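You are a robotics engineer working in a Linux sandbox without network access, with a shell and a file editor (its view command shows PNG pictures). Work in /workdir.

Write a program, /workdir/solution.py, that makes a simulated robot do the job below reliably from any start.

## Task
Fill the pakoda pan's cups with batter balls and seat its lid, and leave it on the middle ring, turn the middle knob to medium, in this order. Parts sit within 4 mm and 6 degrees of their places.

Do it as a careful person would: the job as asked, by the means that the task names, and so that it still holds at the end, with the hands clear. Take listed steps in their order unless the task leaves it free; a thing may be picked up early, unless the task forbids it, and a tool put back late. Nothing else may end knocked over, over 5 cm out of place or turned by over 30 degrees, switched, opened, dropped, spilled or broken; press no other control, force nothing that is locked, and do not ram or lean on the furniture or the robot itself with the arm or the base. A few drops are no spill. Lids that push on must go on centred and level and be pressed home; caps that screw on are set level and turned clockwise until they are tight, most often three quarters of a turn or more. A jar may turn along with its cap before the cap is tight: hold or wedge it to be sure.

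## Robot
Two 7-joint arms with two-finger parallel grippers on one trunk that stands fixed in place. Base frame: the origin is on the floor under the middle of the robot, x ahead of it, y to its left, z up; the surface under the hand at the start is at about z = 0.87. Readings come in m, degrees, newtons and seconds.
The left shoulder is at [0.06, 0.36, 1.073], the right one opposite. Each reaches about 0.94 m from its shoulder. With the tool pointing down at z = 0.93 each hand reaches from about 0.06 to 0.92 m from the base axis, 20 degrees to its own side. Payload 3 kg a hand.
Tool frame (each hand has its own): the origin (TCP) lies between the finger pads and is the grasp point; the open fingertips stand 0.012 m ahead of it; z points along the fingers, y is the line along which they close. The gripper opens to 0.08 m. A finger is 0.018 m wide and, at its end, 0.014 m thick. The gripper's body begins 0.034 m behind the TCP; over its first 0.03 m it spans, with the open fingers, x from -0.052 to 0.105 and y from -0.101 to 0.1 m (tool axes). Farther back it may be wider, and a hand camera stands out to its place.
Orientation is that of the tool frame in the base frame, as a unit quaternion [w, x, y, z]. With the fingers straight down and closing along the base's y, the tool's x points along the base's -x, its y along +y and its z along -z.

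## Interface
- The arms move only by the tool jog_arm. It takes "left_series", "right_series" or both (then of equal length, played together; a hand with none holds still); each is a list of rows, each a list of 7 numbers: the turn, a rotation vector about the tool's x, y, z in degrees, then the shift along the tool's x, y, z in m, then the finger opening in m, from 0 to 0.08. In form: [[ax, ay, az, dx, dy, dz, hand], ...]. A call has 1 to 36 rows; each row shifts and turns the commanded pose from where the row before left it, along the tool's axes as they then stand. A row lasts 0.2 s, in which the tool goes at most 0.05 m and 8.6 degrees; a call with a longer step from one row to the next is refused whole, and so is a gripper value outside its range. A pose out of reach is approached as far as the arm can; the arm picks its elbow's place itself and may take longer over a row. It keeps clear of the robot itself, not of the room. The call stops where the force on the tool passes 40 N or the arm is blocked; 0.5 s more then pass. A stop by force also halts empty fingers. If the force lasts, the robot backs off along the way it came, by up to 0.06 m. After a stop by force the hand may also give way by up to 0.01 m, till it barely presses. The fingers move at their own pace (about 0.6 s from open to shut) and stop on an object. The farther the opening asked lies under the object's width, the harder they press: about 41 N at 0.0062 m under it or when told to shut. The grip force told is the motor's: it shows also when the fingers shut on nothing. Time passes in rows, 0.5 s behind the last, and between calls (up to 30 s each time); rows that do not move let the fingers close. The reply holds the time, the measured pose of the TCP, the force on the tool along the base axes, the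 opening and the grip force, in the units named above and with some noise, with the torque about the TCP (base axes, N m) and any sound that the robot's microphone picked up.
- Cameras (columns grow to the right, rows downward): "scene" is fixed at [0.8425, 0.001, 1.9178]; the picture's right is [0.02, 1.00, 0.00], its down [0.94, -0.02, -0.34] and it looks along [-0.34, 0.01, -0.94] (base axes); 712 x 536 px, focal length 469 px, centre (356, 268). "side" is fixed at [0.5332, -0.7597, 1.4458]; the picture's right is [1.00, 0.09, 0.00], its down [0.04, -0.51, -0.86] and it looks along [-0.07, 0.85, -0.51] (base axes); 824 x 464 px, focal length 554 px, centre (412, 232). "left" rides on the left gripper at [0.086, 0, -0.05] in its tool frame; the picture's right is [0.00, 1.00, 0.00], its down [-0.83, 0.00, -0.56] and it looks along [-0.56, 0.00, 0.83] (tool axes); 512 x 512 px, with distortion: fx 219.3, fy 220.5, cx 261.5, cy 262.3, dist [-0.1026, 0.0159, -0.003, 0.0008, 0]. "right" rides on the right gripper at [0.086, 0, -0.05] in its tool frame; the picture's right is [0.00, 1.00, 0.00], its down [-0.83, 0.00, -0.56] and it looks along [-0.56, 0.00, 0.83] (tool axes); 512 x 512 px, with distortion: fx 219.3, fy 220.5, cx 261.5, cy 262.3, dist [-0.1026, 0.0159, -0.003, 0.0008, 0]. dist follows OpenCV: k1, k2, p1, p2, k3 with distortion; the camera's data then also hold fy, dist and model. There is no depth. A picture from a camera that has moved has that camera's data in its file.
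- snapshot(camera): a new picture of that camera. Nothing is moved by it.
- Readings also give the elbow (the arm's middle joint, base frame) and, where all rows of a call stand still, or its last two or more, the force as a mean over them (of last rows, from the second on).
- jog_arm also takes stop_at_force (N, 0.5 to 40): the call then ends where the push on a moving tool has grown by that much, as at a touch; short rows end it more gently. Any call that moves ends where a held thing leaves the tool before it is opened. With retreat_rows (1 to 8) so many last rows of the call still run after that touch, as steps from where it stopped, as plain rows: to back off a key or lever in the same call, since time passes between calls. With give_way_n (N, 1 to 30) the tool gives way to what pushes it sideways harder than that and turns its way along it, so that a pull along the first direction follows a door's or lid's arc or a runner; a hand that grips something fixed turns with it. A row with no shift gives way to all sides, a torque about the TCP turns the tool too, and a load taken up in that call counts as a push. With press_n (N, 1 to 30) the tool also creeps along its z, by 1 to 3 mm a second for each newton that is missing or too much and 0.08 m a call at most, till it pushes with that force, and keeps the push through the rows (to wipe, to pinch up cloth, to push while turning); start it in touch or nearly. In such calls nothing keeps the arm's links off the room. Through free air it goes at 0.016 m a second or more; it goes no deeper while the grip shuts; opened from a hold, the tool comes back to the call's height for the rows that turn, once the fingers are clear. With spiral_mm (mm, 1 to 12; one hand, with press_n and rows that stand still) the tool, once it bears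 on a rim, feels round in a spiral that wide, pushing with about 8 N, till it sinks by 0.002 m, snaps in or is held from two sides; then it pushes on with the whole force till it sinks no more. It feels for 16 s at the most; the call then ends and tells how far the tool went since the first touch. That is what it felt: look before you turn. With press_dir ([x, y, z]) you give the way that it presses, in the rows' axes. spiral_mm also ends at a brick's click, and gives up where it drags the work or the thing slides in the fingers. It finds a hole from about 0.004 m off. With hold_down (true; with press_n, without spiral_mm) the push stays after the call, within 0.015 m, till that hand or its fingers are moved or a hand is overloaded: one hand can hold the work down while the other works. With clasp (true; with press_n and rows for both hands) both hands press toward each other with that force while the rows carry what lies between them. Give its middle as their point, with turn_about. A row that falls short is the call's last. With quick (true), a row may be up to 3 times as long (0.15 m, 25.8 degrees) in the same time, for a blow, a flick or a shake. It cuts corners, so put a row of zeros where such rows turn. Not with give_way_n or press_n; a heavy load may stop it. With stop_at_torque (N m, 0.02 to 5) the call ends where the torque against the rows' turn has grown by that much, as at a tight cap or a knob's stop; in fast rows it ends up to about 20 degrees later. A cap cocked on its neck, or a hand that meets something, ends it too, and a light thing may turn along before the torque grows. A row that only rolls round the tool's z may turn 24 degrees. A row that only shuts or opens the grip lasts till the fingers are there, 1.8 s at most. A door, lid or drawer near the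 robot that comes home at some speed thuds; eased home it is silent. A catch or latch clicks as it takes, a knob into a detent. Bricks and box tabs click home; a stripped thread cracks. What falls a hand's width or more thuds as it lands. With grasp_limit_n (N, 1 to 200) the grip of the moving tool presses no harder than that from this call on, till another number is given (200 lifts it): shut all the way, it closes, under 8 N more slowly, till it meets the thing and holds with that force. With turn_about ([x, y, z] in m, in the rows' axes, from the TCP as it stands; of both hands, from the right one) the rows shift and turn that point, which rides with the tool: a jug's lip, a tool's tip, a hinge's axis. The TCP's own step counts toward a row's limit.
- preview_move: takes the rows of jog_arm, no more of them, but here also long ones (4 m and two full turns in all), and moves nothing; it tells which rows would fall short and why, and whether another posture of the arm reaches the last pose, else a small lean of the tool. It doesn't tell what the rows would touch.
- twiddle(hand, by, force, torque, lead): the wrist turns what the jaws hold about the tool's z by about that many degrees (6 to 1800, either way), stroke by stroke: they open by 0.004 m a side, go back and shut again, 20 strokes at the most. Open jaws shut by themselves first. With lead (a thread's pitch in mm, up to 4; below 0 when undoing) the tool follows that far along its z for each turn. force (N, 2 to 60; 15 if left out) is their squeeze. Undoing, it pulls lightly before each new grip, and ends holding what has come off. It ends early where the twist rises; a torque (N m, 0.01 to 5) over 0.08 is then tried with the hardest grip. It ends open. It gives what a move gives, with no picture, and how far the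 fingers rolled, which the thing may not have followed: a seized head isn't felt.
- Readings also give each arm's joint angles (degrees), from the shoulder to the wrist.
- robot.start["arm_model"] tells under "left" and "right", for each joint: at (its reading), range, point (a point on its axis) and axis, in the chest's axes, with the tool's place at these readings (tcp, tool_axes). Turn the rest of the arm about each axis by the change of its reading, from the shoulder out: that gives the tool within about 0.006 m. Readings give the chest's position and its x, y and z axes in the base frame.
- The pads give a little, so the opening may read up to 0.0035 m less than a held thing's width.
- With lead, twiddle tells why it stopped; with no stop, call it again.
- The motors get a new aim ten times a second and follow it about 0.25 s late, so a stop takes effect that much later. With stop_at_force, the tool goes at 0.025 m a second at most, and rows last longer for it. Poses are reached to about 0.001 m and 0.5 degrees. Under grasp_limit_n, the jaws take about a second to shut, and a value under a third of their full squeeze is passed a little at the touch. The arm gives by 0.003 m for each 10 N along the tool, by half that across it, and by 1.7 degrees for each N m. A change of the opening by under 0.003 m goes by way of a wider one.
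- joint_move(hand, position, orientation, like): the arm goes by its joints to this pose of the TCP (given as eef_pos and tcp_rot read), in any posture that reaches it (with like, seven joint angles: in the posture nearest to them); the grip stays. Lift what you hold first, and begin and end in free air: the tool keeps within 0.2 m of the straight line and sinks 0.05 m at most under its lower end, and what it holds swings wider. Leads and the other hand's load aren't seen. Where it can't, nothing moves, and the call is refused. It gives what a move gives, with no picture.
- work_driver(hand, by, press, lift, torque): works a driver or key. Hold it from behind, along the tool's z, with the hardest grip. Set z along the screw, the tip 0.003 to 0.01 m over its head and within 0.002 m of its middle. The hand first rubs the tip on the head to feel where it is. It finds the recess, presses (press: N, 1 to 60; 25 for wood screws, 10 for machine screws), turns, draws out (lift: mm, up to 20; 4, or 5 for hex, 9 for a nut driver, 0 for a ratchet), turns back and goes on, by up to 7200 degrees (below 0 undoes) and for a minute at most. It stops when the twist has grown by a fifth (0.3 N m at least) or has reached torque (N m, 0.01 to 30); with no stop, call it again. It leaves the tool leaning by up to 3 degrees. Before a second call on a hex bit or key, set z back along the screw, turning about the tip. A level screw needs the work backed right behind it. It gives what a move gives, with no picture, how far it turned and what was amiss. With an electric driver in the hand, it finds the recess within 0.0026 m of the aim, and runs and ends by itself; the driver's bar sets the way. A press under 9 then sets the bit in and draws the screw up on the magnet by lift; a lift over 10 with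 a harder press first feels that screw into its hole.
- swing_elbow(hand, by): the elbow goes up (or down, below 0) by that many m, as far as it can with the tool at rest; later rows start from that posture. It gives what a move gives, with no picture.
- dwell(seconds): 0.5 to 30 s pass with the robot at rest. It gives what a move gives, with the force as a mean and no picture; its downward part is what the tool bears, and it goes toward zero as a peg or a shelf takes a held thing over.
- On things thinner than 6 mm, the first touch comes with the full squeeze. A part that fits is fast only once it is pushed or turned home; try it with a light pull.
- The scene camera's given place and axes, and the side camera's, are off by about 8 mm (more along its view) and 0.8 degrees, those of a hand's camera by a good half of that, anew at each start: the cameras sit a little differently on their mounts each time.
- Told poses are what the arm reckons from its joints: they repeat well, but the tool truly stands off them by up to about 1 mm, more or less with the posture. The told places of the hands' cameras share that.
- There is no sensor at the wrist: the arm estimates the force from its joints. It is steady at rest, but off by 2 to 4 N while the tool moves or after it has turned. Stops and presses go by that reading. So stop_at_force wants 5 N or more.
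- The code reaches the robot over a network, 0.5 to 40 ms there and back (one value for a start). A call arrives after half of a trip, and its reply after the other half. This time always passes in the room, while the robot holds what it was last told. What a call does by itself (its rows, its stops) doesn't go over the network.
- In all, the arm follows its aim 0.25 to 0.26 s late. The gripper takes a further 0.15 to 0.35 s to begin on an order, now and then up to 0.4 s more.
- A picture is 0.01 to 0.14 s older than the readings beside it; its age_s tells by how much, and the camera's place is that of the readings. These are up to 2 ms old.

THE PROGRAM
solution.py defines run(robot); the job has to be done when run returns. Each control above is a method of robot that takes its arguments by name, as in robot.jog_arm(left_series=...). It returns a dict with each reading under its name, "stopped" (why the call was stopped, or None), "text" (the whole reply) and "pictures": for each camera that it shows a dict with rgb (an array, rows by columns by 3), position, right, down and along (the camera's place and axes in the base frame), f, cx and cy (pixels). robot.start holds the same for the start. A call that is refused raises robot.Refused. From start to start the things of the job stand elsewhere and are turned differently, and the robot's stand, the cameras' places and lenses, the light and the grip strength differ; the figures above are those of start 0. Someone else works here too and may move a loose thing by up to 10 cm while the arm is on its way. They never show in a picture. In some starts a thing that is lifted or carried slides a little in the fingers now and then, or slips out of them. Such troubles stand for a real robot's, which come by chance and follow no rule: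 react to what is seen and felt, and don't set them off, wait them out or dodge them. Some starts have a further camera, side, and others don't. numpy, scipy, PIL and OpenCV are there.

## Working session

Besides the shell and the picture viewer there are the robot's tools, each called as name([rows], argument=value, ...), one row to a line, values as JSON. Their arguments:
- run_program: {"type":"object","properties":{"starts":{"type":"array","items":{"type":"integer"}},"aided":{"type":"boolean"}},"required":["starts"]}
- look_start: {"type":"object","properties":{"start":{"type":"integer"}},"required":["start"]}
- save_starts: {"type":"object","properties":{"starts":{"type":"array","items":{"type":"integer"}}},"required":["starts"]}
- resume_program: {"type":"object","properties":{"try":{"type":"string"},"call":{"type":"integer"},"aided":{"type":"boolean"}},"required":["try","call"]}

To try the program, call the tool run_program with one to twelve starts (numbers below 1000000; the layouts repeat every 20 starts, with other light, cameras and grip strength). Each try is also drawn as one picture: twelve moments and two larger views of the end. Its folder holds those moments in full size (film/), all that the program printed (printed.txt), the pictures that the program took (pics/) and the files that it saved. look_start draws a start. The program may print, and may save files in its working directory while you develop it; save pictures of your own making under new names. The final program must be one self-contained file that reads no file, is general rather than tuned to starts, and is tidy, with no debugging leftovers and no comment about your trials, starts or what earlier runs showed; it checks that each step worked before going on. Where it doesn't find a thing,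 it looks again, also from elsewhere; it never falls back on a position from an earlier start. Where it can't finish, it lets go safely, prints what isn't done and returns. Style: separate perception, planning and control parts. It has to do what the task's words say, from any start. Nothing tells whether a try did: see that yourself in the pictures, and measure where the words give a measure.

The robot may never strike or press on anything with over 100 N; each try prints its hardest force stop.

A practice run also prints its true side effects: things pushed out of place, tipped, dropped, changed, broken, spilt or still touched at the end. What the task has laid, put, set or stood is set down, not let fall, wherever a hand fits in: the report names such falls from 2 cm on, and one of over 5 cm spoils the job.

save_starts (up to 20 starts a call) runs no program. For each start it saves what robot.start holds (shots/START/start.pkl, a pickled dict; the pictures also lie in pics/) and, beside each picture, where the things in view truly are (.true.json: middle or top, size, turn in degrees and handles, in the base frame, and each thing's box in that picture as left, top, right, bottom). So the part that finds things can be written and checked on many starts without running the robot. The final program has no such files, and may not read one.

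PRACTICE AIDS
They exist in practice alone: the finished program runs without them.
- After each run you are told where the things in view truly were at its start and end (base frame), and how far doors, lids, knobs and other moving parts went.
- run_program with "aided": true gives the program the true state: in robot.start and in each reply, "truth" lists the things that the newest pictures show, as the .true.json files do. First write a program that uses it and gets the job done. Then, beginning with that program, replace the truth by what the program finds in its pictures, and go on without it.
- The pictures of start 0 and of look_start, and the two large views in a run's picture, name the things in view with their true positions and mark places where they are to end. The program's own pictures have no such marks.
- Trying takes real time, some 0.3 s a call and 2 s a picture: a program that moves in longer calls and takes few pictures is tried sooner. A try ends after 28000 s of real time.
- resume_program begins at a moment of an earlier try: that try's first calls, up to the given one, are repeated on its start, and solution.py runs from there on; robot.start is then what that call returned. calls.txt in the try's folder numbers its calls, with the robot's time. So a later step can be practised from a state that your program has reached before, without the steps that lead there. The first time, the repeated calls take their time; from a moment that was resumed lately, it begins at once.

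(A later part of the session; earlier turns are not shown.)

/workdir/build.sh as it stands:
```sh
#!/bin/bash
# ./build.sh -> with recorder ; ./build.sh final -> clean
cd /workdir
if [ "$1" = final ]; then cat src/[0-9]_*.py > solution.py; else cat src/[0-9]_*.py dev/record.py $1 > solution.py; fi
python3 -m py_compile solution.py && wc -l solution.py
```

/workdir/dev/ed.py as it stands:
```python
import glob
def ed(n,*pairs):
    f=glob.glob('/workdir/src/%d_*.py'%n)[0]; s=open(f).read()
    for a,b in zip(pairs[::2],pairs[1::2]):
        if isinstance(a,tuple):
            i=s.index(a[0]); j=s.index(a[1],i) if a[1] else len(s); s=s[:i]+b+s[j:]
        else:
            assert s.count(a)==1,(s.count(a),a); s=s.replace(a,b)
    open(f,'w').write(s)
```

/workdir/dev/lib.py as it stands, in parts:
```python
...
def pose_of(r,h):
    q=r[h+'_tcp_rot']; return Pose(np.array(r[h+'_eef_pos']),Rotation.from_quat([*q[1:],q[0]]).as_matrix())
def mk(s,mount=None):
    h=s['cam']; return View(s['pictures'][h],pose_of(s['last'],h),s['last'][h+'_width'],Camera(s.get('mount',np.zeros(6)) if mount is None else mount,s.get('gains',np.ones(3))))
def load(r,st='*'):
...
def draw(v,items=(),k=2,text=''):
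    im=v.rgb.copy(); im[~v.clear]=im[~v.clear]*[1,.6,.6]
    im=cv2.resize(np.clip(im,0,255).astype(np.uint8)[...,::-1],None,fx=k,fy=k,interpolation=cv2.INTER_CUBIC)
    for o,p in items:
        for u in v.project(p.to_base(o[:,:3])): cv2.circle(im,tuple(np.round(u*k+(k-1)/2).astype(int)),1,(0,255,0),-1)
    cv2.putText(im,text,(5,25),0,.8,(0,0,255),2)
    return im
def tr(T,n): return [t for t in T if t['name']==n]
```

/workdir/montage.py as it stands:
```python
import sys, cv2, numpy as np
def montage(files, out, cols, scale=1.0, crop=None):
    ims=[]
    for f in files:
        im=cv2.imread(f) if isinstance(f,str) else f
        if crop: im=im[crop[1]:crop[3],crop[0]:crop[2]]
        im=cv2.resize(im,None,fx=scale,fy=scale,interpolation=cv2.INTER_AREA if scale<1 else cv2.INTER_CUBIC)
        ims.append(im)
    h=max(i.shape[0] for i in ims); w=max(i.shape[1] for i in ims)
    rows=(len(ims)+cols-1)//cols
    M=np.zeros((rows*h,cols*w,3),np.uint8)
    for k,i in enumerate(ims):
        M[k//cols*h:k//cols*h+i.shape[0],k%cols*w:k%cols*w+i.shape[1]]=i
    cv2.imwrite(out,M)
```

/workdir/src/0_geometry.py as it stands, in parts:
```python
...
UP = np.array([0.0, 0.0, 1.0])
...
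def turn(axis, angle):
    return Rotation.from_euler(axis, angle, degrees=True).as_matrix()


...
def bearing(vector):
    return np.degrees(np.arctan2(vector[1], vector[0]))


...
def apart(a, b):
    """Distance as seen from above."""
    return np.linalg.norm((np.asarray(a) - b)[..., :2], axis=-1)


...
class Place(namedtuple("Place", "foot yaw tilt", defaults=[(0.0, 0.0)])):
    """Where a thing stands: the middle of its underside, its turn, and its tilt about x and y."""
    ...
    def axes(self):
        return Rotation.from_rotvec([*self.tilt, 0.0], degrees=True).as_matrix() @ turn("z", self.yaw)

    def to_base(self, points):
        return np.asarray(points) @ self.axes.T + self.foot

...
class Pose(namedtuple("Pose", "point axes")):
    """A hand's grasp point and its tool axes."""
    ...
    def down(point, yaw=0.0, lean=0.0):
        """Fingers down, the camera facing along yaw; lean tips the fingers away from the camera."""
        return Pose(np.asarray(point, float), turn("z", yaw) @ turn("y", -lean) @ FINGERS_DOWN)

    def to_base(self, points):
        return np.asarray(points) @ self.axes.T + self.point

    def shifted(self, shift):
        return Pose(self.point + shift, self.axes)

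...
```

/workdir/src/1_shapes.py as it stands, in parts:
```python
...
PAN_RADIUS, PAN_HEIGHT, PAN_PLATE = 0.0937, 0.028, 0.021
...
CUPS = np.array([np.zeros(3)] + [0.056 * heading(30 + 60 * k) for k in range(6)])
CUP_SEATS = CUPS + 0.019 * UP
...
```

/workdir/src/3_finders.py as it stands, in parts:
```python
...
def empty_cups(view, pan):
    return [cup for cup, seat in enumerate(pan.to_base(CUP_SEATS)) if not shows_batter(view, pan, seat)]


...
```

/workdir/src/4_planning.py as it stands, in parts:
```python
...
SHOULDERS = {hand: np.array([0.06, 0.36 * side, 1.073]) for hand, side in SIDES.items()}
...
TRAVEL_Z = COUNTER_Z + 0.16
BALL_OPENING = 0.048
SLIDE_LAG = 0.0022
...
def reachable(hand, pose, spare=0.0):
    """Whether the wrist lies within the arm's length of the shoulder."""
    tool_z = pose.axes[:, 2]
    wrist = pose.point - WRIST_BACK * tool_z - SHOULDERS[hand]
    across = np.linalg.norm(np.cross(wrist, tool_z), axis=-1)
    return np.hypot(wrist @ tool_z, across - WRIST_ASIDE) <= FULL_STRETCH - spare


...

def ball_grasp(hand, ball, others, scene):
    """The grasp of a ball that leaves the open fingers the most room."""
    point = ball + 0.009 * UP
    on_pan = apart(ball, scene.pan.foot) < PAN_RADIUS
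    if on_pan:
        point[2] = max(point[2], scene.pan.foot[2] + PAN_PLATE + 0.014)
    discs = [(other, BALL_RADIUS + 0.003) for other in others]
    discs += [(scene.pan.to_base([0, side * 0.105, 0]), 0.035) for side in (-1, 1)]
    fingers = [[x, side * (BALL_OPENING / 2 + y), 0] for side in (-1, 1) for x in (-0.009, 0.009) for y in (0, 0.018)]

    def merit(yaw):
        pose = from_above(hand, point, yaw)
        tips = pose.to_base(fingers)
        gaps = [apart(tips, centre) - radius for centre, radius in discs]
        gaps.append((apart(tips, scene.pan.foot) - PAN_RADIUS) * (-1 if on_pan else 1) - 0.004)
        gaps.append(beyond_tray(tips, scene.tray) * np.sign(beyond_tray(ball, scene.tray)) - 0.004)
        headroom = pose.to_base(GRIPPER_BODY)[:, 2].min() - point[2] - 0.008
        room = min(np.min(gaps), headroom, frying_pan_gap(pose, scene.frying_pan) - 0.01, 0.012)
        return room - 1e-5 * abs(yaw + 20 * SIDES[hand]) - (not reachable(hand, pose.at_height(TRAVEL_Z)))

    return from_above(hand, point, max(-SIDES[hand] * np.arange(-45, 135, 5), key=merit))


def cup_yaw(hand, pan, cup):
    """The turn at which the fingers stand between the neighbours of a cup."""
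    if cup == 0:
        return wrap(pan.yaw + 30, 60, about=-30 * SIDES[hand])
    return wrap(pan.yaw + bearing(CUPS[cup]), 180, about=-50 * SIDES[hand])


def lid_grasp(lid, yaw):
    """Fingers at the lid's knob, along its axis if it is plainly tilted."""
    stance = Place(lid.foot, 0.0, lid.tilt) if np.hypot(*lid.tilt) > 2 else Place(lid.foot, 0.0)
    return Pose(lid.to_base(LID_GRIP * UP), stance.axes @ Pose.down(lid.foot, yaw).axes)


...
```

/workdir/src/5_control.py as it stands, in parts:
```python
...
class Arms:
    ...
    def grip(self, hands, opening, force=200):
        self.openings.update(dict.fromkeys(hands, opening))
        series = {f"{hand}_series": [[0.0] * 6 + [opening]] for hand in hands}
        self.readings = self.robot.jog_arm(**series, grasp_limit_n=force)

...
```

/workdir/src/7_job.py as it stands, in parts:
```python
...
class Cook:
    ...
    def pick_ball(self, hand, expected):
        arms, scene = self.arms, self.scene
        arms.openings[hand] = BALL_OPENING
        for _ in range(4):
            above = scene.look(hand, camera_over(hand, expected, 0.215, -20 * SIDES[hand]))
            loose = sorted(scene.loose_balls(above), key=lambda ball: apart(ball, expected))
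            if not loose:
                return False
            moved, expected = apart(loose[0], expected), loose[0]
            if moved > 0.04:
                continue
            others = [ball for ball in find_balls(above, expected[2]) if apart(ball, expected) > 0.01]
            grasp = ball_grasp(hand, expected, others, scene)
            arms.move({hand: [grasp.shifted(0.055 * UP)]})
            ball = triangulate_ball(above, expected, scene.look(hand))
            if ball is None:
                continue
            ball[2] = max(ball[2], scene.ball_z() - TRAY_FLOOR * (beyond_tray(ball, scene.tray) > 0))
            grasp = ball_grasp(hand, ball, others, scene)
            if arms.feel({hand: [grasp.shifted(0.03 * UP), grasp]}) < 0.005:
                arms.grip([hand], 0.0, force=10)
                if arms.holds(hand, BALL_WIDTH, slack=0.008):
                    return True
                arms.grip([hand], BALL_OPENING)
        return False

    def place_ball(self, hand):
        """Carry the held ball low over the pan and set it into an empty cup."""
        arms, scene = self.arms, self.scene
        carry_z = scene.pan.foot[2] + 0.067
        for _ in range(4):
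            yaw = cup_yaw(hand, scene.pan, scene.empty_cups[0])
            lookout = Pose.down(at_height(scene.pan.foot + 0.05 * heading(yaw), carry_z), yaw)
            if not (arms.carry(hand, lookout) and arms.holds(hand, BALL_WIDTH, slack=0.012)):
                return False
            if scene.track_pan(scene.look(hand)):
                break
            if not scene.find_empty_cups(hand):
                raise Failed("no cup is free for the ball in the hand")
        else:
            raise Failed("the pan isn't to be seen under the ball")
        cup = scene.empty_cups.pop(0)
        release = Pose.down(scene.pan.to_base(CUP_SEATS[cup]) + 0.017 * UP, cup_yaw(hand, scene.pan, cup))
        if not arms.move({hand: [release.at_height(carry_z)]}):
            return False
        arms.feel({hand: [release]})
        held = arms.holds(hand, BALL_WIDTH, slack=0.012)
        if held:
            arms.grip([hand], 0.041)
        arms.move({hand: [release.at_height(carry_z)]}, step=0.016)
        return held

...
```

```bash
cd /workdir && ls runs/014_start11 runs/014_start11/film; grep -n "fill_cups" runs/014_start11/log.txt | cut -c1-190 | head -120
```

```text
runs/014_start11:
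calls.txt
film
film.png
log.txt
pics
printed.txt
shots.pkl
solution.py

runs/014_start11/film:
00_0s.png
01_22s.png
02_43s.png
03_62s.png
04_82s.png
05_100s.png
06_127s.png
07_154s.png
08_184s.png
09_223s.png
10_271s.png
11_316s.png
103:27 59.4 fill_cups/find_empty_cups/find_pan/travel right 9 [0.3882, 0.0981, 1.0219] F [0.4, 0.7, -1.7] w 0.08 0.1
104:28 PIC 12 fill_cups/find_empty_cups/find_pan
107:29 62.1 fill_cups/find_loose_balls/travel right 11 [0.371, -0.1687, 1.1294] F [1.9, 0.2, -0.4] w 0.08 0.1
108:30 PIC 13 fill_cups/find_loose_balls
109:31 64.8 fill_cups/pick_ball/travel right 8 [0.3679, -0.0804, 1.0285] F [0.6, 1.5, -0.4] w 0.048 0.1
110:32 PIC 14 fill_cups/pick_ball
111:33 66.4 fill_cups/pick_ball right 5 [0.3037, -0.1023, 0.9512] F [1.3, 1.5, -1.2] w 0.048 0.1
112:34 PIC 15 fill_cups/pick_ball
114:35 69.9 fill_cups/pick_ball/feel right 14 [0.3055, -0.1026, 0.8969] F [-3.0, 0.9, 0.1] w 0.048 0.1
115:36 71.8 fill_cups/pick_ball/grip right 1 [0.3055, -0.1026, 0.8969] F [-2.0, 0.6, 1.0] w 0.0324 6.9
116:37 74.0 fill_cups/place_ball/carry right 8 [0.3877, 0.1055, 0.9403] F [-1.5, -0.6, 0.2] w 0.0324 7.3
117:38 PIC 16 fill_cups/place_ball
119:39 75.3 fill_cups/place_ball right 4 [0.3432, 0.0803, 0.9407] F [-1.7, 0.0, -0.7] w 0.0324 7.4
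120:40 77.7 fill_cups/place_ball/feel right 9 [0.3431, 0.081, 0.9102] F [0.5, -2.2, 1.9] w 0.0324 7.4
121:41 78.5 fill_cups/place_ball/grip right 1 [0.3431, 0.081, 0.9102] F [0.3, -1.3, 2.6] w 0.0413 0.0
122:42 79.9 fill_cups/place_ball right 4 [0.3425, 0.0816, 0.9401] F [-0.3, -0.5, 0.0] w 0.0413 0.1
123:43 82.4 fill_cups/pick_ball/travel right 10 [0.4717, -0.0933, 1.0286] F [-0.2, -3.3, -0.4] w 0.0484 0.0
124:44 PIC 17 fill_cups/pick_ball
125:45 84.1 fill_cups/pick_ball right 5 [0.4094, -0.1156, 0.9512] F [-0.9, -0.9, 1.7] w 0.0484 0.0
126:46 PIC 18 fill_cups/pick_ball
128:47 87.6 fill_cups/pick_ball/feel right 14 [0.4099, -0.1149, 0.8966] F [1.8, -0.7, -2.9] w 0.0484 0.1
129:48 89.5 fill_cups/pick_ball/grip right 1 [0.4099, -0.1149, 0.8966] F [1.7, 0.2, -1.5] w 0.0324 6.9
130:49 91.6 fill_cups/place_ball/carry right 8 [0.3865, 0.1055, 0.9405] F [0.6, -1.1, -3.4] w 0.032 7.0
131:50 PIC 19 fill_cups/place_ball
133:51 92.8 fill_cups/place_ball right 3 [0.3914, 0.1086, 0.9406] F [-0.2, -1.1, -0.8] w 0.032 7.6
134:52 95.1 fill_cups/place_ball/feel right 9 [0.3917, 0.1089, 0.9102] F [3.0, 1.4, -1.2] w 0.032 7.5
135:53 96.2 fill_cups/place_ball/grip right 1 [0.3917, 0.1089, 0.9102] F [1.5, 1.1, -2.3] w 0.041 0.0
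136:54 97.5 fill_cups/place_ball right 4 [0.3907, 0.1086, 0.9408] F [1.0, 2.2, -1.5] w 0.041 0.0
137:55 100.4 fill_cups/pick_ball/travel right 12 [0.317, -0.1606, 1.0276] F [2.3, 0.5, -0.2] w 0.048 0.1
138:56 PIC 20 fill_cups/pick_ball
139:57 102.3 fill_cups/pick_ball right 6 [0.2533, -0.1834, 0.9521] F [3.5, 2.5, -3.2] w 0.048 0.1
140:58 PIC 21 fill_cups/pick_ball
142:59 106.0 fill_cups/pick_ball/feel right 15 [0.2544, -0.1831, 0.8962] F [-1.9, -1.3, 2.6] w 0.048 0.0
143:60 107.9 fill_cups/pick_ball/grip right 1 [0.2544, -0.1831, 0.8962] F [-2.0, -0.3, 2.6] w 0.032 9.7
144:61 111.7 fill_cups/place_ball/carry right 16 [0.3443, 0.1314, 0.9403] F [-2.1, -3.8, 0.8] w 0.032 9.4
145:62 PIC 22 fill_cups/place_ball
147:63 112.9 fill_cups/place_ball right 3 [0.3431, 0.1362, 0.9403] F [-1.9, -1.5, 3.7] w 0.032 9.9
148:64 115.2 fill_cups/place_ball/feel right 9 [0.3439, 0.1372, 0.9101] F [0.2, -3.0, -3.2] w 0.032 9.4
149:65 116.3 fill_cups/place_ball/grip right 1 [0.344, 0.1372, 0.9102] F [-0.6, -3.0, -2.5] w 0.041 0.1
150:66 117.6 fill_cups/place_ball right 4 [0.344, 0.1372, 0.9404] F [-0.5, -1.9, -3.3] w 0.041 0.0
151:67 121.3 fill_cups/pick_ball/travel right 16 [0.4328, -0.1832, 1.0278] F [1.1, -0.4, -1.0] w 0.048 0.1
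152:68 PIC 23 fill_cups/pick_ball
153:69 123.0 fill_cups/pick_ball right 5 [0.3706, -0.2056, 0.9515] F [0.1, -0.6, 0.1] w 0.048 0.0
154:70 PIC 24 fill_cups/pick_ball
156:71 126.5 fill_cups/pick_ball/feel right 14 [0.3705, -0.2053, 0.8961] F [-0.3, 0.8, -1.0] w 0.048 0.1
157:72 128.8 fill_cups/pick_ball/grip right 1 [0.3704, -0.2053, 0.896] F [-0.2, 0.5, -0.6] w 0.0308 9.9
158:73 131.5 fill_cups/place_ball/carry right 11 [0.3856, 0.0549, 0.9416] F [-0.4, 1.4, -0.7] w 0.0308 9.5
159:74 PIC 25 fill_cups/place_ball
161:75 133.2 fill_cups/place_ball right 5 [0.2949, 0.11, 0.9408] F [-0.3, 0.7, -0.4] w 0.0308 9.6
162:76 135.4 fill_cups/place_ball/feel right 9 [0.2951, 0.1097, 0.9089] F [0.1, 1.6, -1.0] w 0.0308 9.9
163:77 136.6 fill_cups/place_ball/grip right 1 [0.2951, 0.1097, 0.9089] F [1.0, 0.6, -0.1] w 0.041 0.1
164:78 137.9 fill_cups/place_ball right 4 [0.2943, 0.1094, 0.9412] F [1.9, 1.9, -0.2] w 0.041 0.0
165:79 141.4 fill_cups/pick_ball/travel right 15 [0.3909, -0.3009, 1.0273] F [0.4, -0.1, 0.0] w 0.048 0.0
166:80 PIC 26 fill_cups/pick_ball
167:81 143.9 fill_cups/pick_ball right 9 [0.3271, -0.326, 0.9524] F [1.2, -1.8, -0.9] w 0.048 0.0
168:82 PIC 27 fill_cups/pick_ball
170:83 148.2 fill_cups/pick_ball/feel right 15 [0.3275, -0.3271, 0.8919] F [-0.2, -1.1, -1.0] w 0.048 0.2
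171:84 150.7 fill_cups/pick_ball/grip right 1 [0.3274, -0.3271, 0.8921] F [0.9, -0.6, 1.4] w 0.0308 9.4
172:85 154.0 fill_cups/place_ball/carry right 14 [0.3863, 0.1058, 0.9389] F [0.7, 0.7, -1.0] w 0.0308 9.2
173:86 PIC 28 fill_cups/place_ball
175:87 155.6 fill_cups/place_ball right 5 [0.2937, 0.0545, 0.9409] F [0.9, 2.5, -0.2] w 0.0308 9.1
176:88 157.9 fill_cups/place_ball/feel right 9 [0.2949, 0.0534, 0.9095] F [-1.2, -2.7, -0.2] w 0.0308 9.4
177:89 158.8 fill_cups/place_ball/grip right 1 [0.2949, 0.0534, 0.9095] F [-0.4, -3.0, -0.2] w 0.041 0.1
178:90 160.1 fill_cups/place_ball right 4 [0.2942, 0.0534, 0.9411] F [-0.7, -1.5, -0.4] w 0.041 0.0
179:91 163.2 fill_cups/pick_ball/travel right 13 [0.3219, -0.3017, 1.0281] F [-1.5, -3.0, 0.3] w 0.048 0.1
180:92 PIC 29 fill_cups/pick_ball
181:93 164.9 fill_cups/pick_ball right 5 [0.2573, -0.3273, 0.9523] F [-0.1, -2.1, 0.2] w 0.048 0.0
182:94 PIC 30 fill_cups/pick_ball
184:95 168.5 fill_cups/pick_ball/feel right 15 [0.2574, -0.3284, 0.8926] F [-0.5, -0.6, 1.2] w 0.048 0.0
185:96 170.8 fill_cups/pick_ball/grip right 1 [0.2573, -0.3284, 0.8926] F [-0.6, -0.4, 0.8] w 0.03 8.4
186:97 174.3 fill_cups/place_ball/carry right 15 [0.3431, 0.1305, 0.9415] F [-1.4, -1.4, -0.3] w 0.03 8.6
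187:98 PIC 31 fill_cups/place_ball
189:99 175.9 fill_cups/place_ball right 5 [0.3419, 0.025, 0.9409] F [-1.6, -1.8, -1.1] w 0.0293 7.2
190:100 178.2 fill_cups/place_ball/feel right 9 [0.3424, 0.0251, 0.9095] F [0.6, 0.7, -0.8] w 0.0293 6.7
191:101 179.1 fill_cups/place_ball/grip right 1 [0.3423, 0.0251, 0.9095] F [0.7, 0.8, 0.6] w 0.0413 0.0
192:102 180.4 fill_cups/place_ball right 4 [0.3421, 0.0249, 0.9406] F [1.0, 0.1, 0.4] w 0.0413 0.1
193:103 184.1 fill_cups/pick_ball/travel right 16 [0.517, -0.3098, 1.028] F [1.1, 2.3, 1.1] w 0.0484 0.1
194:104 PIC 32 fill_cups/pick_ball
195:105 186.2 fill_cups/pick_ball right 7 [0.4562, -0.3362, 0.952] F [1.0, 1.2, 0.5] w 0.0484 0.1
196:106 PIC 33 fill_cups/pick_ball
198:107 189.9 fill_cups/pick_ball/feel right 15 [0.4561, -0.3364, 0.8932] F [0.2, 0.5, 0.5] w 0.0484 0.0
199:108 192.2 fill_cups/pick_ball/grip right 1 [0.4562, -0.3365, 0.8927] F [0.1, -0.4, 0.8] w 0.0308 9.3
200:109 195.9 fill_cups/place_ball/carry right 16 [0.3872, 0.0561, 0.9419] F [-0.6, 1.0, 2.6] w 0.0308 9.2
201:110 PIC 34 fill_cups/place_ball
203:111 197.1 fill_cups/place_ball right 3 [0.391, 0.0527, 0.9405] F [-0.7, 1.5, 1.6] w 0.0308 9.6
204:112 199.4 fill_cups/place_ball/feel right 9 [0.3912, 0.0531, 0.9098] F [0.5, -0.5, 0.8] w 0.0308 9.0
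205:113 200.5 fill_cups/place_ball/grip right 1 [0.3912, 0.0531, 0.9099] F [1.1, -0.4, 1.0] w 0.041 0.1
206:114 201.8 fill_cups/place_ball right 4 [0.3913, 0.0518, 0.9404] F [1.2, -0.4, -0.1] w 0.041 0.1
207:115 205.3 fill_cups/find_empty_cups/find_pan/travel right 14 [0.3892, 0.0977, 1.0227] F [-0.7, -0.8, 0.1] w 0.041 0.1
208:116 PIC 35 fill_cups/find_empty_cups/find_pan
211:117 209.6 fill_cups/park/travel right 18 [0.4195, -0.4999, 1.1986] F [-0.3, -1.3, 0.6] w 0.041 0.0
```

```bash
cd /workdir/dev && cat > t19.py <<'E'
from lib import *
S=load(14,11)
for i in (29,30,31,32,34,35,len(S)-1):
    s=S[i]; print(i,s['tag'])
    for t in tr(s['truth'],'batter ball'): print('   ',t['centre'],t.get('tilt'),t.get('yaw'),t.get('size'))
ims=[draw(mk(S[i]),k=2,text=str(i)) for i in (30,31,34,35)]
montage(ims,'/workdir/v/a.png',2,0.75)
E
python3 t19.py
```

```text
29 fill_cups/pick_ball
    [0.343, 0.08, 0.893] 0 -83.0 [0.034, 0.033, 0.028]
    [0.393, 0.108, 0.893] 0 93.0 [0.034, 0.033, 0.028]
    [0.345, 0.137, 0.893] 0 88.0 [0.034, 0.033, 0.028]
    [0.258, -0.33, 0.884] 0 -14.0 [0.034, 0.033, 0.028]
    [0.457, -0.339, 0.884] 0 -7.0 [0.034, 0.033, 0.028]
    [0.294, 0.109, 0.893] 0 -85.0 [0.034, 0.033, 0.028]
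    [0.296, 0.055, 0.893] 0 161.0 [0.034, 0.033, 0.028]
30 fill_cups/pick_ball
    [0.343, 0.08, 0.893] 0 -83.0 [0.034, 0.033, 0.028]
    [0.393, 0.108, 0.893] 0 93.0 [0.034, 0.033, 0.028]
    [0.345, 0.137, 0.893] 0 88.0 [0.034, 0.033, 0.028]
    [0.258, -0.33, 0.884] 0 -14.0 [0.034, 0.033, 0.028]
    [0.457, -0.339, 0.884] 0 -7.0 [0.034, 0.033, 0.028]
    [0.294, 0.109, 0.893] 0 -85.0 [0.034, 0.033, 0.028]
    [0.296, 0.055, 0.893] 0 161.0 [0.034, 0.033, 0.028]
31 fill_cups/place_ball
    [0.343, 0.08, 0.893] 0 -83.0 [0.034, 0.033, 0.028]
    [0.393, 0.108, 0.893] 0 93.0 [0.034, 0.033, 0.028]
    [0.345, 0.137, 0.893] 0 88.0 [0.034, 0.033, 0.028]
    [0.345, 0.134, 0.934] 25 46.0 [0.034, 0.033, 0.028]
    [0.457, -0.339, 0.884] 0 -7.0 [0.034, 0.033, 0.028]
    [0.294, 0.109, 0.893] 0 -85.0 [0.034, 0.033, 0.028]
    [0.296, 0.055, 0.893] 0 161.0 [0.034, 0.033, 0.028]
32 fill_cups/pick_ball
    [0.343, 0.08, 0.893] 0 -83.0 [0.034, 0.033, 0.028]
    [0.393, 0.108, 0.893] 0 93.0 [0.034, 0.033, 0.028]
    [0.345, 0.137, 0.893] 0 88.0 [0.034, 0.033, 0.028]
    [0.343, 0.029, 0.897] 27 43.0 [0.034, 0.033, 0.028]
    [0.457, -0.339, 0.884] 0 -7.0 [0.034, 0.033, 0.028]
    [0.294, 0.109, 0.893] 0 -85.0 [0.034, 0.033, 0.028]
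    [0.296, 0.055, 0.893] 0 161.0 [0.034, 0.033, 0.028]
34 fill_cups/place_ball
    [0.343, 0.08, 0.893] 0 -83.0 [0.034, 0.033, 0.028]
    [0.393, 0.108, 0.893] 0 93.0 [0.034, 0.033, 0.028]
    [0.345, 0.137, 0.893] 0 88.0 [0.034, 0.033, 0.028]
    [0.343, 0.029, 0.897] 27 43.0 [0.034, 0.033, 0.028]
    [0.386, 0.055, 0.933] 1 -87.0 [0.034, 0.033, 0.028]
    [0.294, 0.109, 0.893] 0 -85.0 [0.034, 0.033, 0.028]
    [0.296, 0.055, 0.893] 0 161.0 [0.034, 0.033, 0.028]
35 fill_cups/find_empty_cups/find_pan
    [0.343, 0.08, 0.893] 0 -83.0 [0.034, 0.033, 0.028]
    [0.393, 0.108, 0.893] 0 93.0 [0.034, 0.033, 0.028]
    [0.345, 0.137, 0.893] 0 88.0 [0.034, 0.033, 0.028]
    [0.343, 0.029, 0.897] 27 43.0 [0.034, 0.033, 0.028]
    [0.39, 0.052, 0.893] 0 -86.0 [0.034, 0.033, 0.028]
    [0.294, 0.109, 0.893] 0 -85.0 [0.034, 0.033, 0.028]
    [0.296, 0.055, 0.893] 0 161.0 [0.034, 0.033, 0.028]
48 check_pan/centre_pan/find_pan_on_hob
    [0.793, 0.055, 0.935] 0 -82.0 [0.034, 0.033, 0.028]
    [0.844, 0.084, 0.935] 0 93.0 [0.034, 0.033, 0.028]
    [0.795, 0.112, 0.935] 0 88.0 [0.034, 0.033, 0.028]
    [0.791, 0.004, 0.939] 32 46.0 [0.034, 0.033, 0.028]
    [0.841, 0.027, 0.935] 0 -86.0 [0.034, 0.033, 0.028]
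    [0.744, 0.083, 0.935] 0 -85.0 [0.034, 0.033, 0.028]
    [0.746, 0.03, 0.935] 0 161.0 [0.034, 0.033, 0.028]
```

View /workdir/v/a.png

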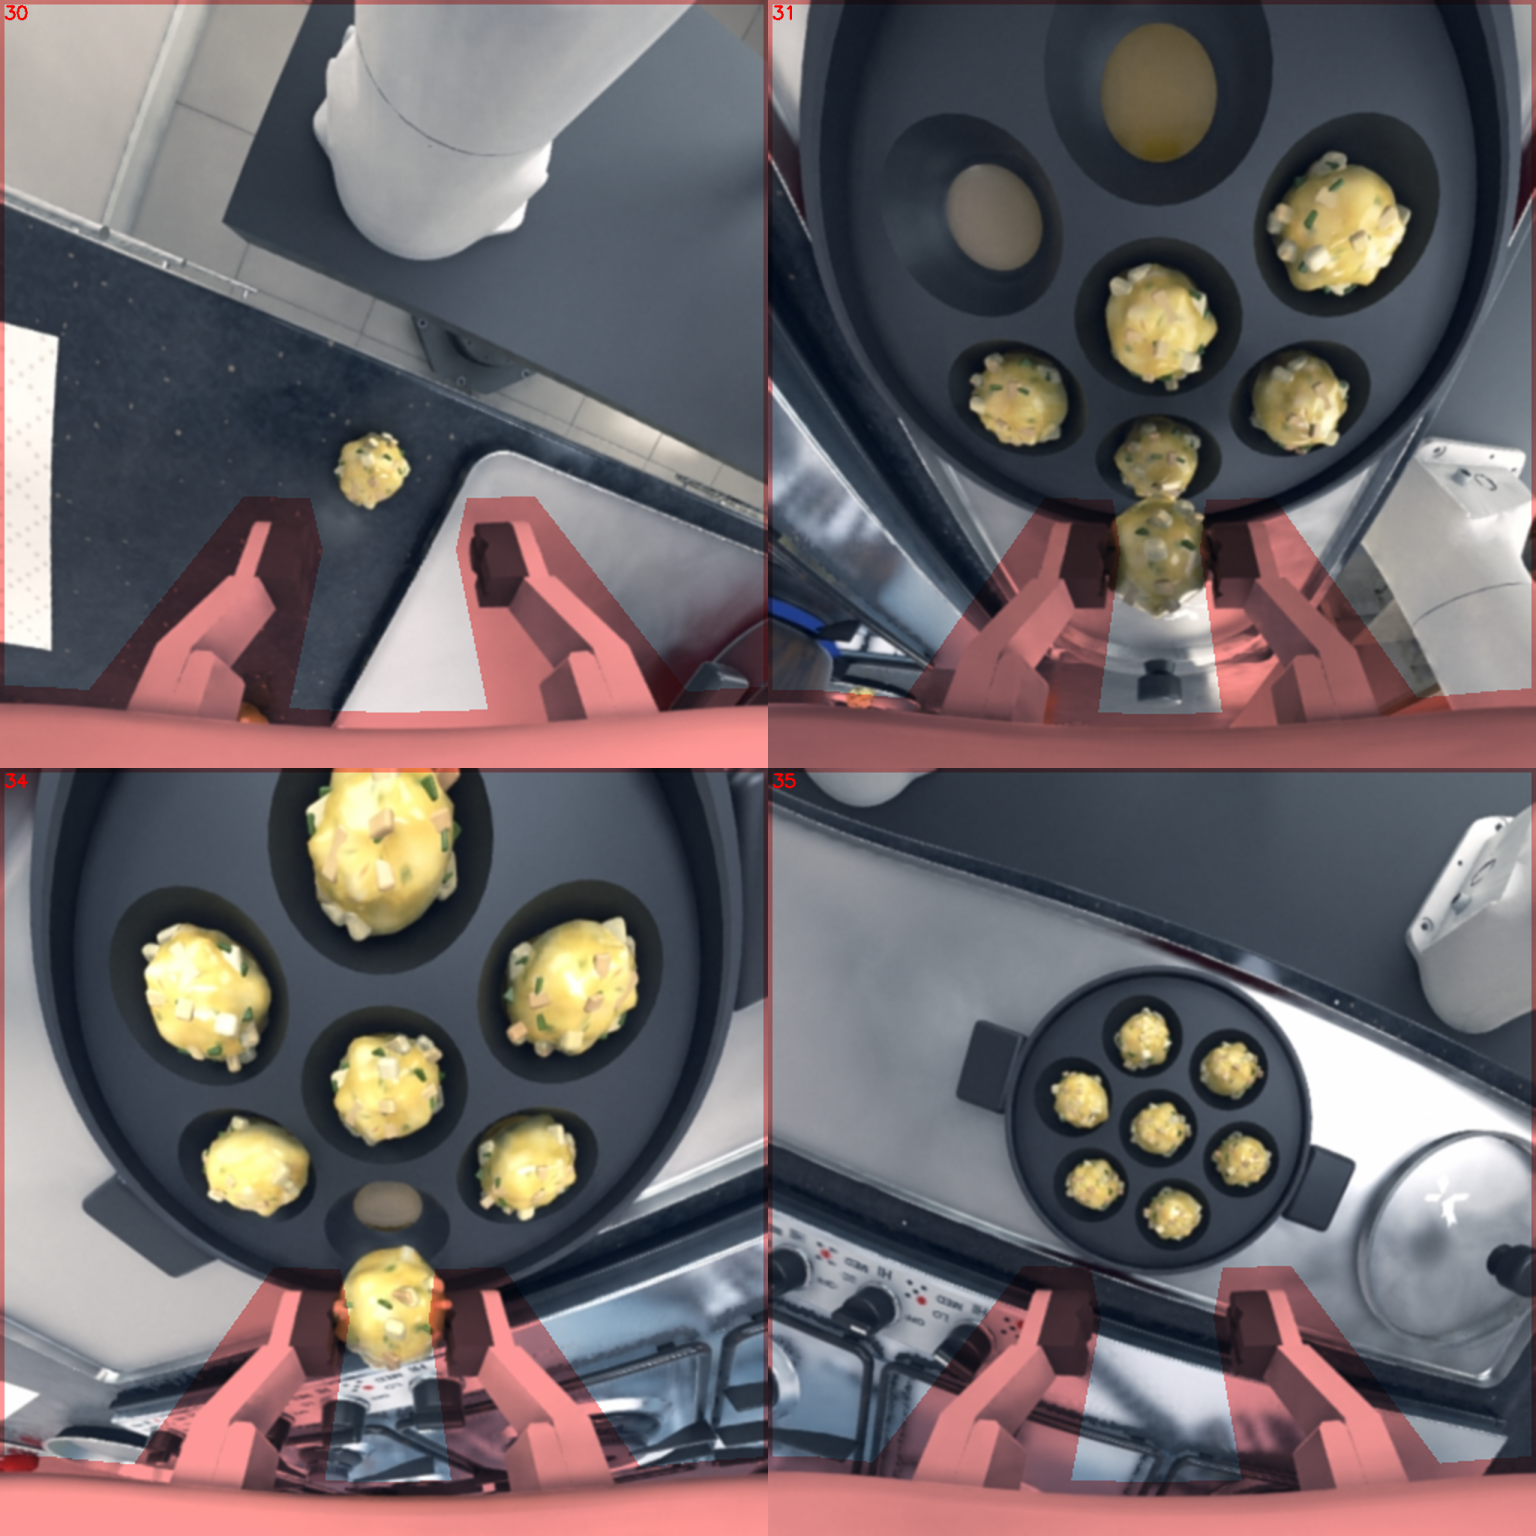

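```bash
cd /workdir/dev && cat > t20.py <<'E'
from lib import *
import sys
R=eval(sys.argv[1])
allr=[]
for r,st in R:
    S=load(r,st)
    for i,s in enumerate(S):
        if s['tag'].endswith('place_ball'):
            P=pose_of(s['last'],'right')
            B=tr(s['truth'],'batter ball')
            k=int(np.argmin([np.linalg.norm(np.array(b['centre'])-P.point) for b in B]))
            inh=(np.array(B[k]['centre'])-P.point)@P.axes*1000
            nx=S[i+1]; B2=tr(nx['truth'],'batter ball'); pan=tr(nx['truth'],'pakoda pan')
            if len(B2)!=len(B) or not pan: print('skip'); continue
            pan=Place(np.array(pan[0]['centre'])-0.014*UP,pan[0]['yaw']+90)
            seats=pan.to_base(CUP_SEATS); b=np.array(B2[k]['centre'])
            c=apart(seats,b).argmin(); off=(b-seats[c])@P.axes*1000
            print(r,st,i,'inhand',inh.round(1),'tilt',B[k]['tilt'],'w',s['last']['right_width'],'end',off.round(1),'%.1f'%np.hypot(*off[:2]),B2[k]['tilt'])
            allr.append([*inh,*off])
A=np.array(allr); A=A[np.hypot(A[:,3],A[:,4])<4.5]; print(A.mean(0),A.std(0)); print(np.corrcoef(A.T).round(2))
E
python3 t20.py "[(14,s) for s in (7,10,17,4,5,8,9,11)]+[(13,6)]"
```

```text
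14 7 16 inhand [ 2.9 -0.2  8.1] tilt 1 w 0.0324 end [ 1.4 -0.3 -0. ] 1.4 0
14 7 19 inhand [1.4 1.4 6.9] tilt 1 w 0.0308 end [0.3 1.5 0. ] 1.5 0
14 7 22 inhand [ 3.1 -0.4  8.2] tilt 1 w 0.0304 end [ 1. -2.  0.] 2.2 0
14 7 25 inhand [ 0.6 -0.1  7.9] tilt 0 w 0.0304 end [-0.1 -0.1  0. ] 0.2 0
14 7 28 inhand [-2.3 -0.3  8.2] tilt 0 w 0.0312 end [-3.  -0.8  0. ] 3.1 0
14 7 31 inhand [2.  0.7 8.6] tilt 0 w 0.0312 end [ 2.  1. -0.] 2.2 0
14 7 34 inhand [1.4 1.8 8.4] tilt 2 w 0.0308 end [ 1.   1.9 -0. ] 2.1 0
14 10 16 inhand [ 0.6 -0.8  8.3] tilt 3 w 0.0323 end [1.7 1.1 0. ] 2.0 0
14 10 19 inhand [ 1.  -0.5  8.6] tilt 1 w 0.0326 end [ 0.8 -0.3  0. ] 0.8 0
14 10 22 inhand [ 0.7 -0.6  8.2] tilt 1 w 0.033 end [1.9 1.1 0. ] 2.2 0
14 10 25 inhand [-1.6  0.5  9.3] tilt 0 w 0.0314 end [-1.  -0.9 -0. ] 1.4 0
14 10 28 inhand [-1.1  0.4  8.7] tilt 1 w 0.0333 end [-0.2 -0.5  0. ] 0.6 0
14 10 31 inhand [1.7 0.2 8.8] tilt 0 w 0.031 end [ 2.  1. -0.] 2.2 0
14 10 34 inhand [1.  0.8 8.5] tilt 0 w 0.031 end [ 1.4 -0.4  0. ] 1.5 0
14 17 16 inhand [-1.2 -0.2  7.4] tilt 0 w 0.0324 end [ 0.9  0.4 -0. ] 1.0 0
14 17 19 inhand [ 0.4 -0.8  8. ] tilt 1 w 0.032 end [1.  0.7 0. ] 1.2 0
14 17 22 inhand [ 0.4 -1.2  8.3] tilt 1 w 0.032 end [-0.2  0.9 -0. ] 0.9 0
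14 17 25 inhand [-1.8  1.4  8.9] tilt 0 w 0.0308 end [ 0.  -1.1 -0. ] 1.1 0
14 17 28 inhand [-2.3 -2.5  7.8] tilt 0 w 0.0304 end [ 0.8 -2.1  0. ] 2.2 0
14 17 31 inhand [-1.6 -1.9  8. ] tilt 1 w 0.0304 end [0.3 0.1 0. ] 0.3 0
14 17 34 inhand [-1.5  2.2  8.3] tilt 2 w 0.0302 end [-0.3  2.5 -0. ] 2.6 0
14 4 16 inhand [ 0.1 -1.5  7.9] tilt 2 w 0.0307 end [ 0.6 -3.1  0. ] 3.2 0
14 4 19 inhand [0.8 0.3 8.6] tilt 1 w 0.0322 end [ 0.9 -0.6 -0. ] 1.1 0
14 4 22 inhand [-2.   0.5  9.1] tilt 0 w 0.0322 end [-1. -1. -0.] 1.4 0
14 4 25 inhand [ 1.6 -0.2  9.2] tilt 1 w 0.0318 end [ 0.4 -0.3 -0. ] 0.5 0
14 4 28 inhand [0.9 0.2 8.8] tilt 1 w 0.0326 end [ 0.9 -0.6  0. ] 1.1 0
14 4 31 inhand [0.2 0.4 8.6] tilt 0 w 0.0326 end [2. 1. 0.] 2.2 0
14 4 34 inhand [-1.7 -1.1  8.3] tilt 0 w 0.0303 end [-1.1 -2.8  0. ] 3.0 0
14 5 16 inhand [ 1.4 -0.2  9.2] tilt 1 w 0.0319 end [ 0.9  0.5 -0. ] 1.0 0
14 5 19 inhand [1.4 0.6 9.3] tilt 0 w 0.0306 end [ 1.3  1.7 -0. ] 2.2 0
14 5 22 inhand [-2.  -0.4  8.2] tilt 0 w 0.0315 end [-3. -1.  0.] 3.2 0
14 5 25 inhand [2.3 0.2 9.3] tilt 1 w 0.0321 end [1.1 1.8 0. ] 2.2 0
14 5 28 inhand [1.5 0.6 9.4] tilt 0 w 0.0319 end [1.2 2.  0. ] 2.3 2
14 5 34 inhand [-0.3  1.9  8.6] tilt 1 w 0.0308 end [-0.9  3.  -0. ] 3.2 0
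14 5 37 inhand [ 1.1 -0.8 10.8] tilt 8 w 0.0331 end [ 2.  -2.5 -0. ] 3.2 0
14 8 19 inhand [-0.6 -1.4  9.4] tilt 1 w 0.0305 end [-0.7 -2.7  0. ] 2.8 0
14 8 22 inhand [ 1.2 -0.8  8.5] tilt 1 w 0.0324 end [ 0.4 -0.7 -0. ] 0.8 0
14 8 25 inhand [1.5 0.6 8.1] tilt 0 w 0.0305 end [3. 0. 0.] 3.0 0
14 8 28 inhand [0.8 0.7 8.8] tilt 0 w 0.0316 end [0.  2.1 0. ] 2.1 0
14 8 31 inhand [1.4 0.1 8.9] tilt 2 w 0.0332 end [-0.1  2.1  0. ] 2.1 0
14 8 34 inhand [ 2.2 -0.6  9.9] tilt 4 w 0.0308 end [2. 0. 0.] 2.0 0
14 8 37 inhand [ 0.1 -0.3  9. ] tilt 0 w 0.0316 end [-0.8  0.6  0. ] 1.0 0
14 9 16 inhand [ 1.8 -0.1  9.1] tilt 0 w 0.0324 end [ 0.5 -0.9 -0. ] 1.0 0
14 9 19 inhand [-0.   2.5  9. ] tilt 1 w 0.03 end [-0.6  1.   0. ] 1.2 0
14 9 22 inhand [-1.7  0.8  8.3] tilt 6 w 0.0317 end [-2. -1. -0.] 2.2 0
14 9 25 inhand [0.8 0.4 9.1] tilt 0 w 0.0305 end [-0.9  0.3  0. ] 1.0 0
14 9 28 inhand [-0.5 -0.2  8.6] tilt 1 w 0.0305 end [-1.1 -2.   0. ] 2.3 0
14 9 31 inhand [0.3 0.7 8.1] tilt 1 w 0.0324 end [ 1. -1.  0.] 1.4 0
14 9 34 inhand [2.3 1.8 9. ] tilt 15 w 0.0324 end [ 0.4 -1.2 -1. ] 1.3 4
14 11 16 inhand [ 1.3 -1.   9.3] tilt 0 w 0.0324 end [0. 0. 0.] 0.0 0
14 11 19 inhand [-0.7  0.2  8.5] tilt 1 w 0.032 end [-1.3  0.2 -0. ] 1.3 0
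14 11 22 inhand [-0.6 -0.7  8.3] tilt 6 w 0.032 end [-1. -1. -0.] 1.4 0
14 11 25 inhand [ 0.9 -1.6  7.6] tilt 1 w 0.0308 end [ 0.9 -0.4 -0. ] 1.0 0
14 11 28 inhand [-0.4  1.2  7.9] tilt 4 w 0.0308 end [-2.8  0.9 -0. ] 2.9 0
14 11 31 inhand [-3.5 -1.8  7.5] tilt 25 w 0.03 end [-5.  -0.9 -4. ] 5.1 27
14 11 34 inhand [ 0.4 -1.5  8.9] tilt 1 w 0.0308 end [1.3 0.2 0. ] 1.3 0
13 6 16 inhand [ 0.5 -1.3  8.5] tilt 0 w 0.0323 end [ 0.5 -0.9  0. ] 1.0 0
13 6 23 inhand [-0.9 -1.6  9.1] tilt 1 w 0.0304 end [-0.3 -1.5 -0. ] 1.5 0
13 6 26 inhand [ 0.2 -2.   8.7] tilt 1 w 0.0304 end [-0. -2. -0.] 2.0 0
13 6 29 inhand [ 0.1 -0.8  9.5] tilt 2 w 0.0323 end [-0.8  0.7 -0. ] 1.0 0
13 6 32 inhand [ 0.1 -0.4  8.5] tilt 0 w 0.0317 end [ 0.4 -0.7 -0. ] 0.9 0
13 6 43 inhand [-1.   0.4  8.1] tilt 0 w 0.0333 end [-1.  0.  0.] 1.0 0
13 6 46 inhand [-1.2  0.2  9.3] tilt 10 w 0.03 end [-1.8  0.9 -0. ] 2.0 0
[ 0.2791 -0.0686  8.6236  0.2003 -0.0861 -0.0159] [1.3372 1.0468 0.6238 1.268  1.3603 0.1257]
[[ 1.    0.09  0.2   0.65  0.24 -0.19]
 [ 0.09  1.    0.02 -0.09  0.51 -0.24]
 [ 0.2   0.02  1.    0.08 -0.04 -0.08]
 [ 0.65 -0.09  0.08  1.    0.13 -0.02]
 [ 0.24  0.51 -0.04  0.13  1.    0.09]
 [-0.19 -0.24 -0.08 -0.02  0.09  1.  ]]
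```

```bash
cd /workdir/dev && cat > t21.py <<'E'
from lib import *
for st in range(20):
    T=json.load(open(glob.glob('/workdir/shots/%d/pics/*scene*.true.json'%st)[0]))
    T=T if isinstance(T,list) else T.get('things',T)
    p=tr(T,'pakoda pan')[0]; l=tr(T,'glass lid')[0]; B=np.array([b['centre'] for b in tr(T,'batter ball')])
    print(st,p['centre'],p['yaw'],'dR %.3f'%apart(p['centre'],SHOULDERS['right']),'lid',l['centre'],'dL %.3f'%apart(l['centre'],SHOULDERS['left']),len(B),'balls %.3f'%apart(B,SHOULDERS['right']).min(), tr(T,'middle ring')[0].get('top'))
print([t['name'] for t in T])
E
python3 t21.py
```

```text
0 [0.389, 0.096, 0.888] -177.0 dR 0.562 lid [0.381, 0.337, 0.904] dL 0.322 7 balls 0.266 [0.844, 0.104, 0.916]
1 [0.461, 0.067, 0.888] -90.0 dR 0.586 lid [0.459, 0.322, 0.904] dL 0.401 7 balls 0.293 [0.894, 0.054, 0.916]
2 [0.405, 0.104, 0.888] -90.0 dR 0.578 lid [0.405, 0.359, 0.904] dL 0.345 7 balls 0.328 [0.844, 0.104, 0.916]
3 [0.457, 0.115, 0.888] -90.0 dR 0.619 lid [0.455, 0.37, 0.904] dL 0.395 7 balls 0.364 [0.894, 0.054, 0.916]
4 [0.451, 0.056, 0.888] -90.0 dR 0.571 lid [0.453, 0.311, 0.904] dL 0.396 7 balls 0.323 [0.894, 0.054, 0.916]
5 [0.406, 0.013, 0.888] -91.0 dR 0.509 lid [0.412, 0.268, 0.904] dL 0.364 7 balls 0.259 [0.844, 0.004, 0.916]
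6 [0.408, -0.039, 0.888] -91.0 dR 0.473 lid [0.412, 0.216, 0.904] dL 0.380 7 balls 0.251 [0.844, -0.046, 0.916]
7 [0.414, -0.003, 0.888] -89.0 dR 0.503 lid [0.409, 0.252, 0.904] dL 0.365 7 balls 0.275 [0.844, -0.046, 0.916]
8 [0.359, 0.198, 0.888] -89.0 dR 0.633 lid [0.355, 0.453, 0.904] dL 0.309 7 balls 0.308 [0.794, 0.154, 0.916]
9 [0.356, 0.014, 0.888] -89.0 dR 0.477 lid [0.351, 0.269, 0.904] dL 0.305 7 balls 0.231 [0.794, 0.004, 0.916]
10 [0.404, 0.113, 0.888] -88.0 dR 0.585 lid [0.394, 0.367, 0.904] dL 0.334 7 balls 0.304 [0.844, 0.104, 0.916]
11 [0.343, 0.08, 0.888] -91.0 dR 0.523 lid [0.347, 0.335, 0.904] dL 0.288 7 balls 0.200 [0.794, 0.054, 0.916]
12 [0.449, 0.058, 0.888] -90.0 dR 0.571 lid [0.448, 0.313, 0.904] dL 0.391 7 balls 0.324 [0.894, 0.054, 0.916]
13 [0.416, 0.103, 0.888] -90.0 dR 0.584 lid [0.401, 0.372, 0.904] dL 0.341 7 balls 0.315 [0.844, 0.054, 0.916]
14 [0.408, -0.039, 0.888] -89.0 dR 0.473 lid [0.404, 0.216, 0.904] dL 0.373 7 balls 0.268 [0.844, -0.046, 0.916]
15 [0.363, 0.145, 0.888] -91.0 dR 0.589 lid [0.365, 0.4, 0.904] dL 0.308 7 balls 0.236 [0.794, 0.104, 0.916]
16 [0.364, 0.159, 0.888] -91.0 dR 0.601 lid [0.366, 0.414, 0.904] dL 0.311 7 balls 0.313 [0.794, 0.104, 0.916]
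17 [0.399, 0.12, 0.888] 84.0 dR 0.588 lid [0.391, 0.371, 0.904] dL 0.331 7 balls 0.299 [0.844, 0.104, 0.916]
18 [0.405, 0.104, 0.888] -90.0 dR 0.578 lid [0.405, 0.359, 0.904] dL 0.345 7 balls 0.272 [0.844, 0.104, 0.916]
19 [0.458, 0.121, 0.888] -91.0 dR 0.624 lid [0.463, 0.376, 0.904] dL 0.403 7 balls 0.324 [0.894, 0.104, 0.916]
['middle ring', 'pakoda pan', 'batter ball', 'batter ball', 'batter ball', 'batter ball', 'batter ball', 'batter ball', 'batter ball', 'glass lid', 'middle knob', 'pakoda', 'pakoda', 'frying pan', 'pakoda', 'front right knob']
```

```bash
cd /workdir/dev && cat > e1.py <<'E'
from ed import ed
ed(4,'''def lid_grasp(lid, yaw):''','''def ball_release(hand, grasp, pan, cup):
    """The lowest pose over a cup. It leans as the grasp did, so that the ball lands on its flat underside."""
    upright = Pose.down(pan.to_base(CUPS[cup] + PAN_PLATE * UP), cup_yaw(hand, pan, cup))
    leaning = upright._replace(axes=turn("z", bearing(upright.axes[:, 1]) - bearing(grasp.axes[:, 1])) @ grasp.axes)
    pose = leaning if reachable(hand, leaning, spare=0.01) else upright
    return pose.shifted((0.003 - (fingertips(BALL_RELEASE) @ pose.axes[2]).min()) * UP)


def lid_grasp(lid, yaw):''',
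'''def ball_grasp(hand, ball, others, scene):''','''def fingertips(opening):
    """The corners of the fingers' ends in the tool's axes."""
    return np.array([[x, side * (opening / 2 + y), 0.012]
                     for side in (-1, 1) for x in (-0.009, 0.009) for y in (0, 0.014)])


def ball_grasp(hand, ball, others, scene):''',
'BALL_OPENING = 0.048','BALL_OPENING, BALL_RELEASE = 0.048, 0.041')
ed(7,'''        arms, scene = self.arms, self.scene
        carry_z = scene.pan.foot[2] + 0.067
''','''        arms, scene = self.arms, self.scene
        grasp, carry_z = arms.aims[hand], scene.pan.foot[2] + 0.067
''','''        cup = scene.empty_cups.pop(0)
        release = Pose.down(scene.pan.to_base(CUP_SEATS[cup]) + 0.017 * UP, cup_yaw(hand, scene.pan, cup))
''','''        release = ball_release(hand, grasp, scene.pan, scene.empty_cups.pop(0))
''','arms.grip([hand], 0.041)','arms.grip([hand], BALL_RELEASE)')
E
python3 e1.py && cd .. && ./build.sh
```

```text
1312 solution.py
```

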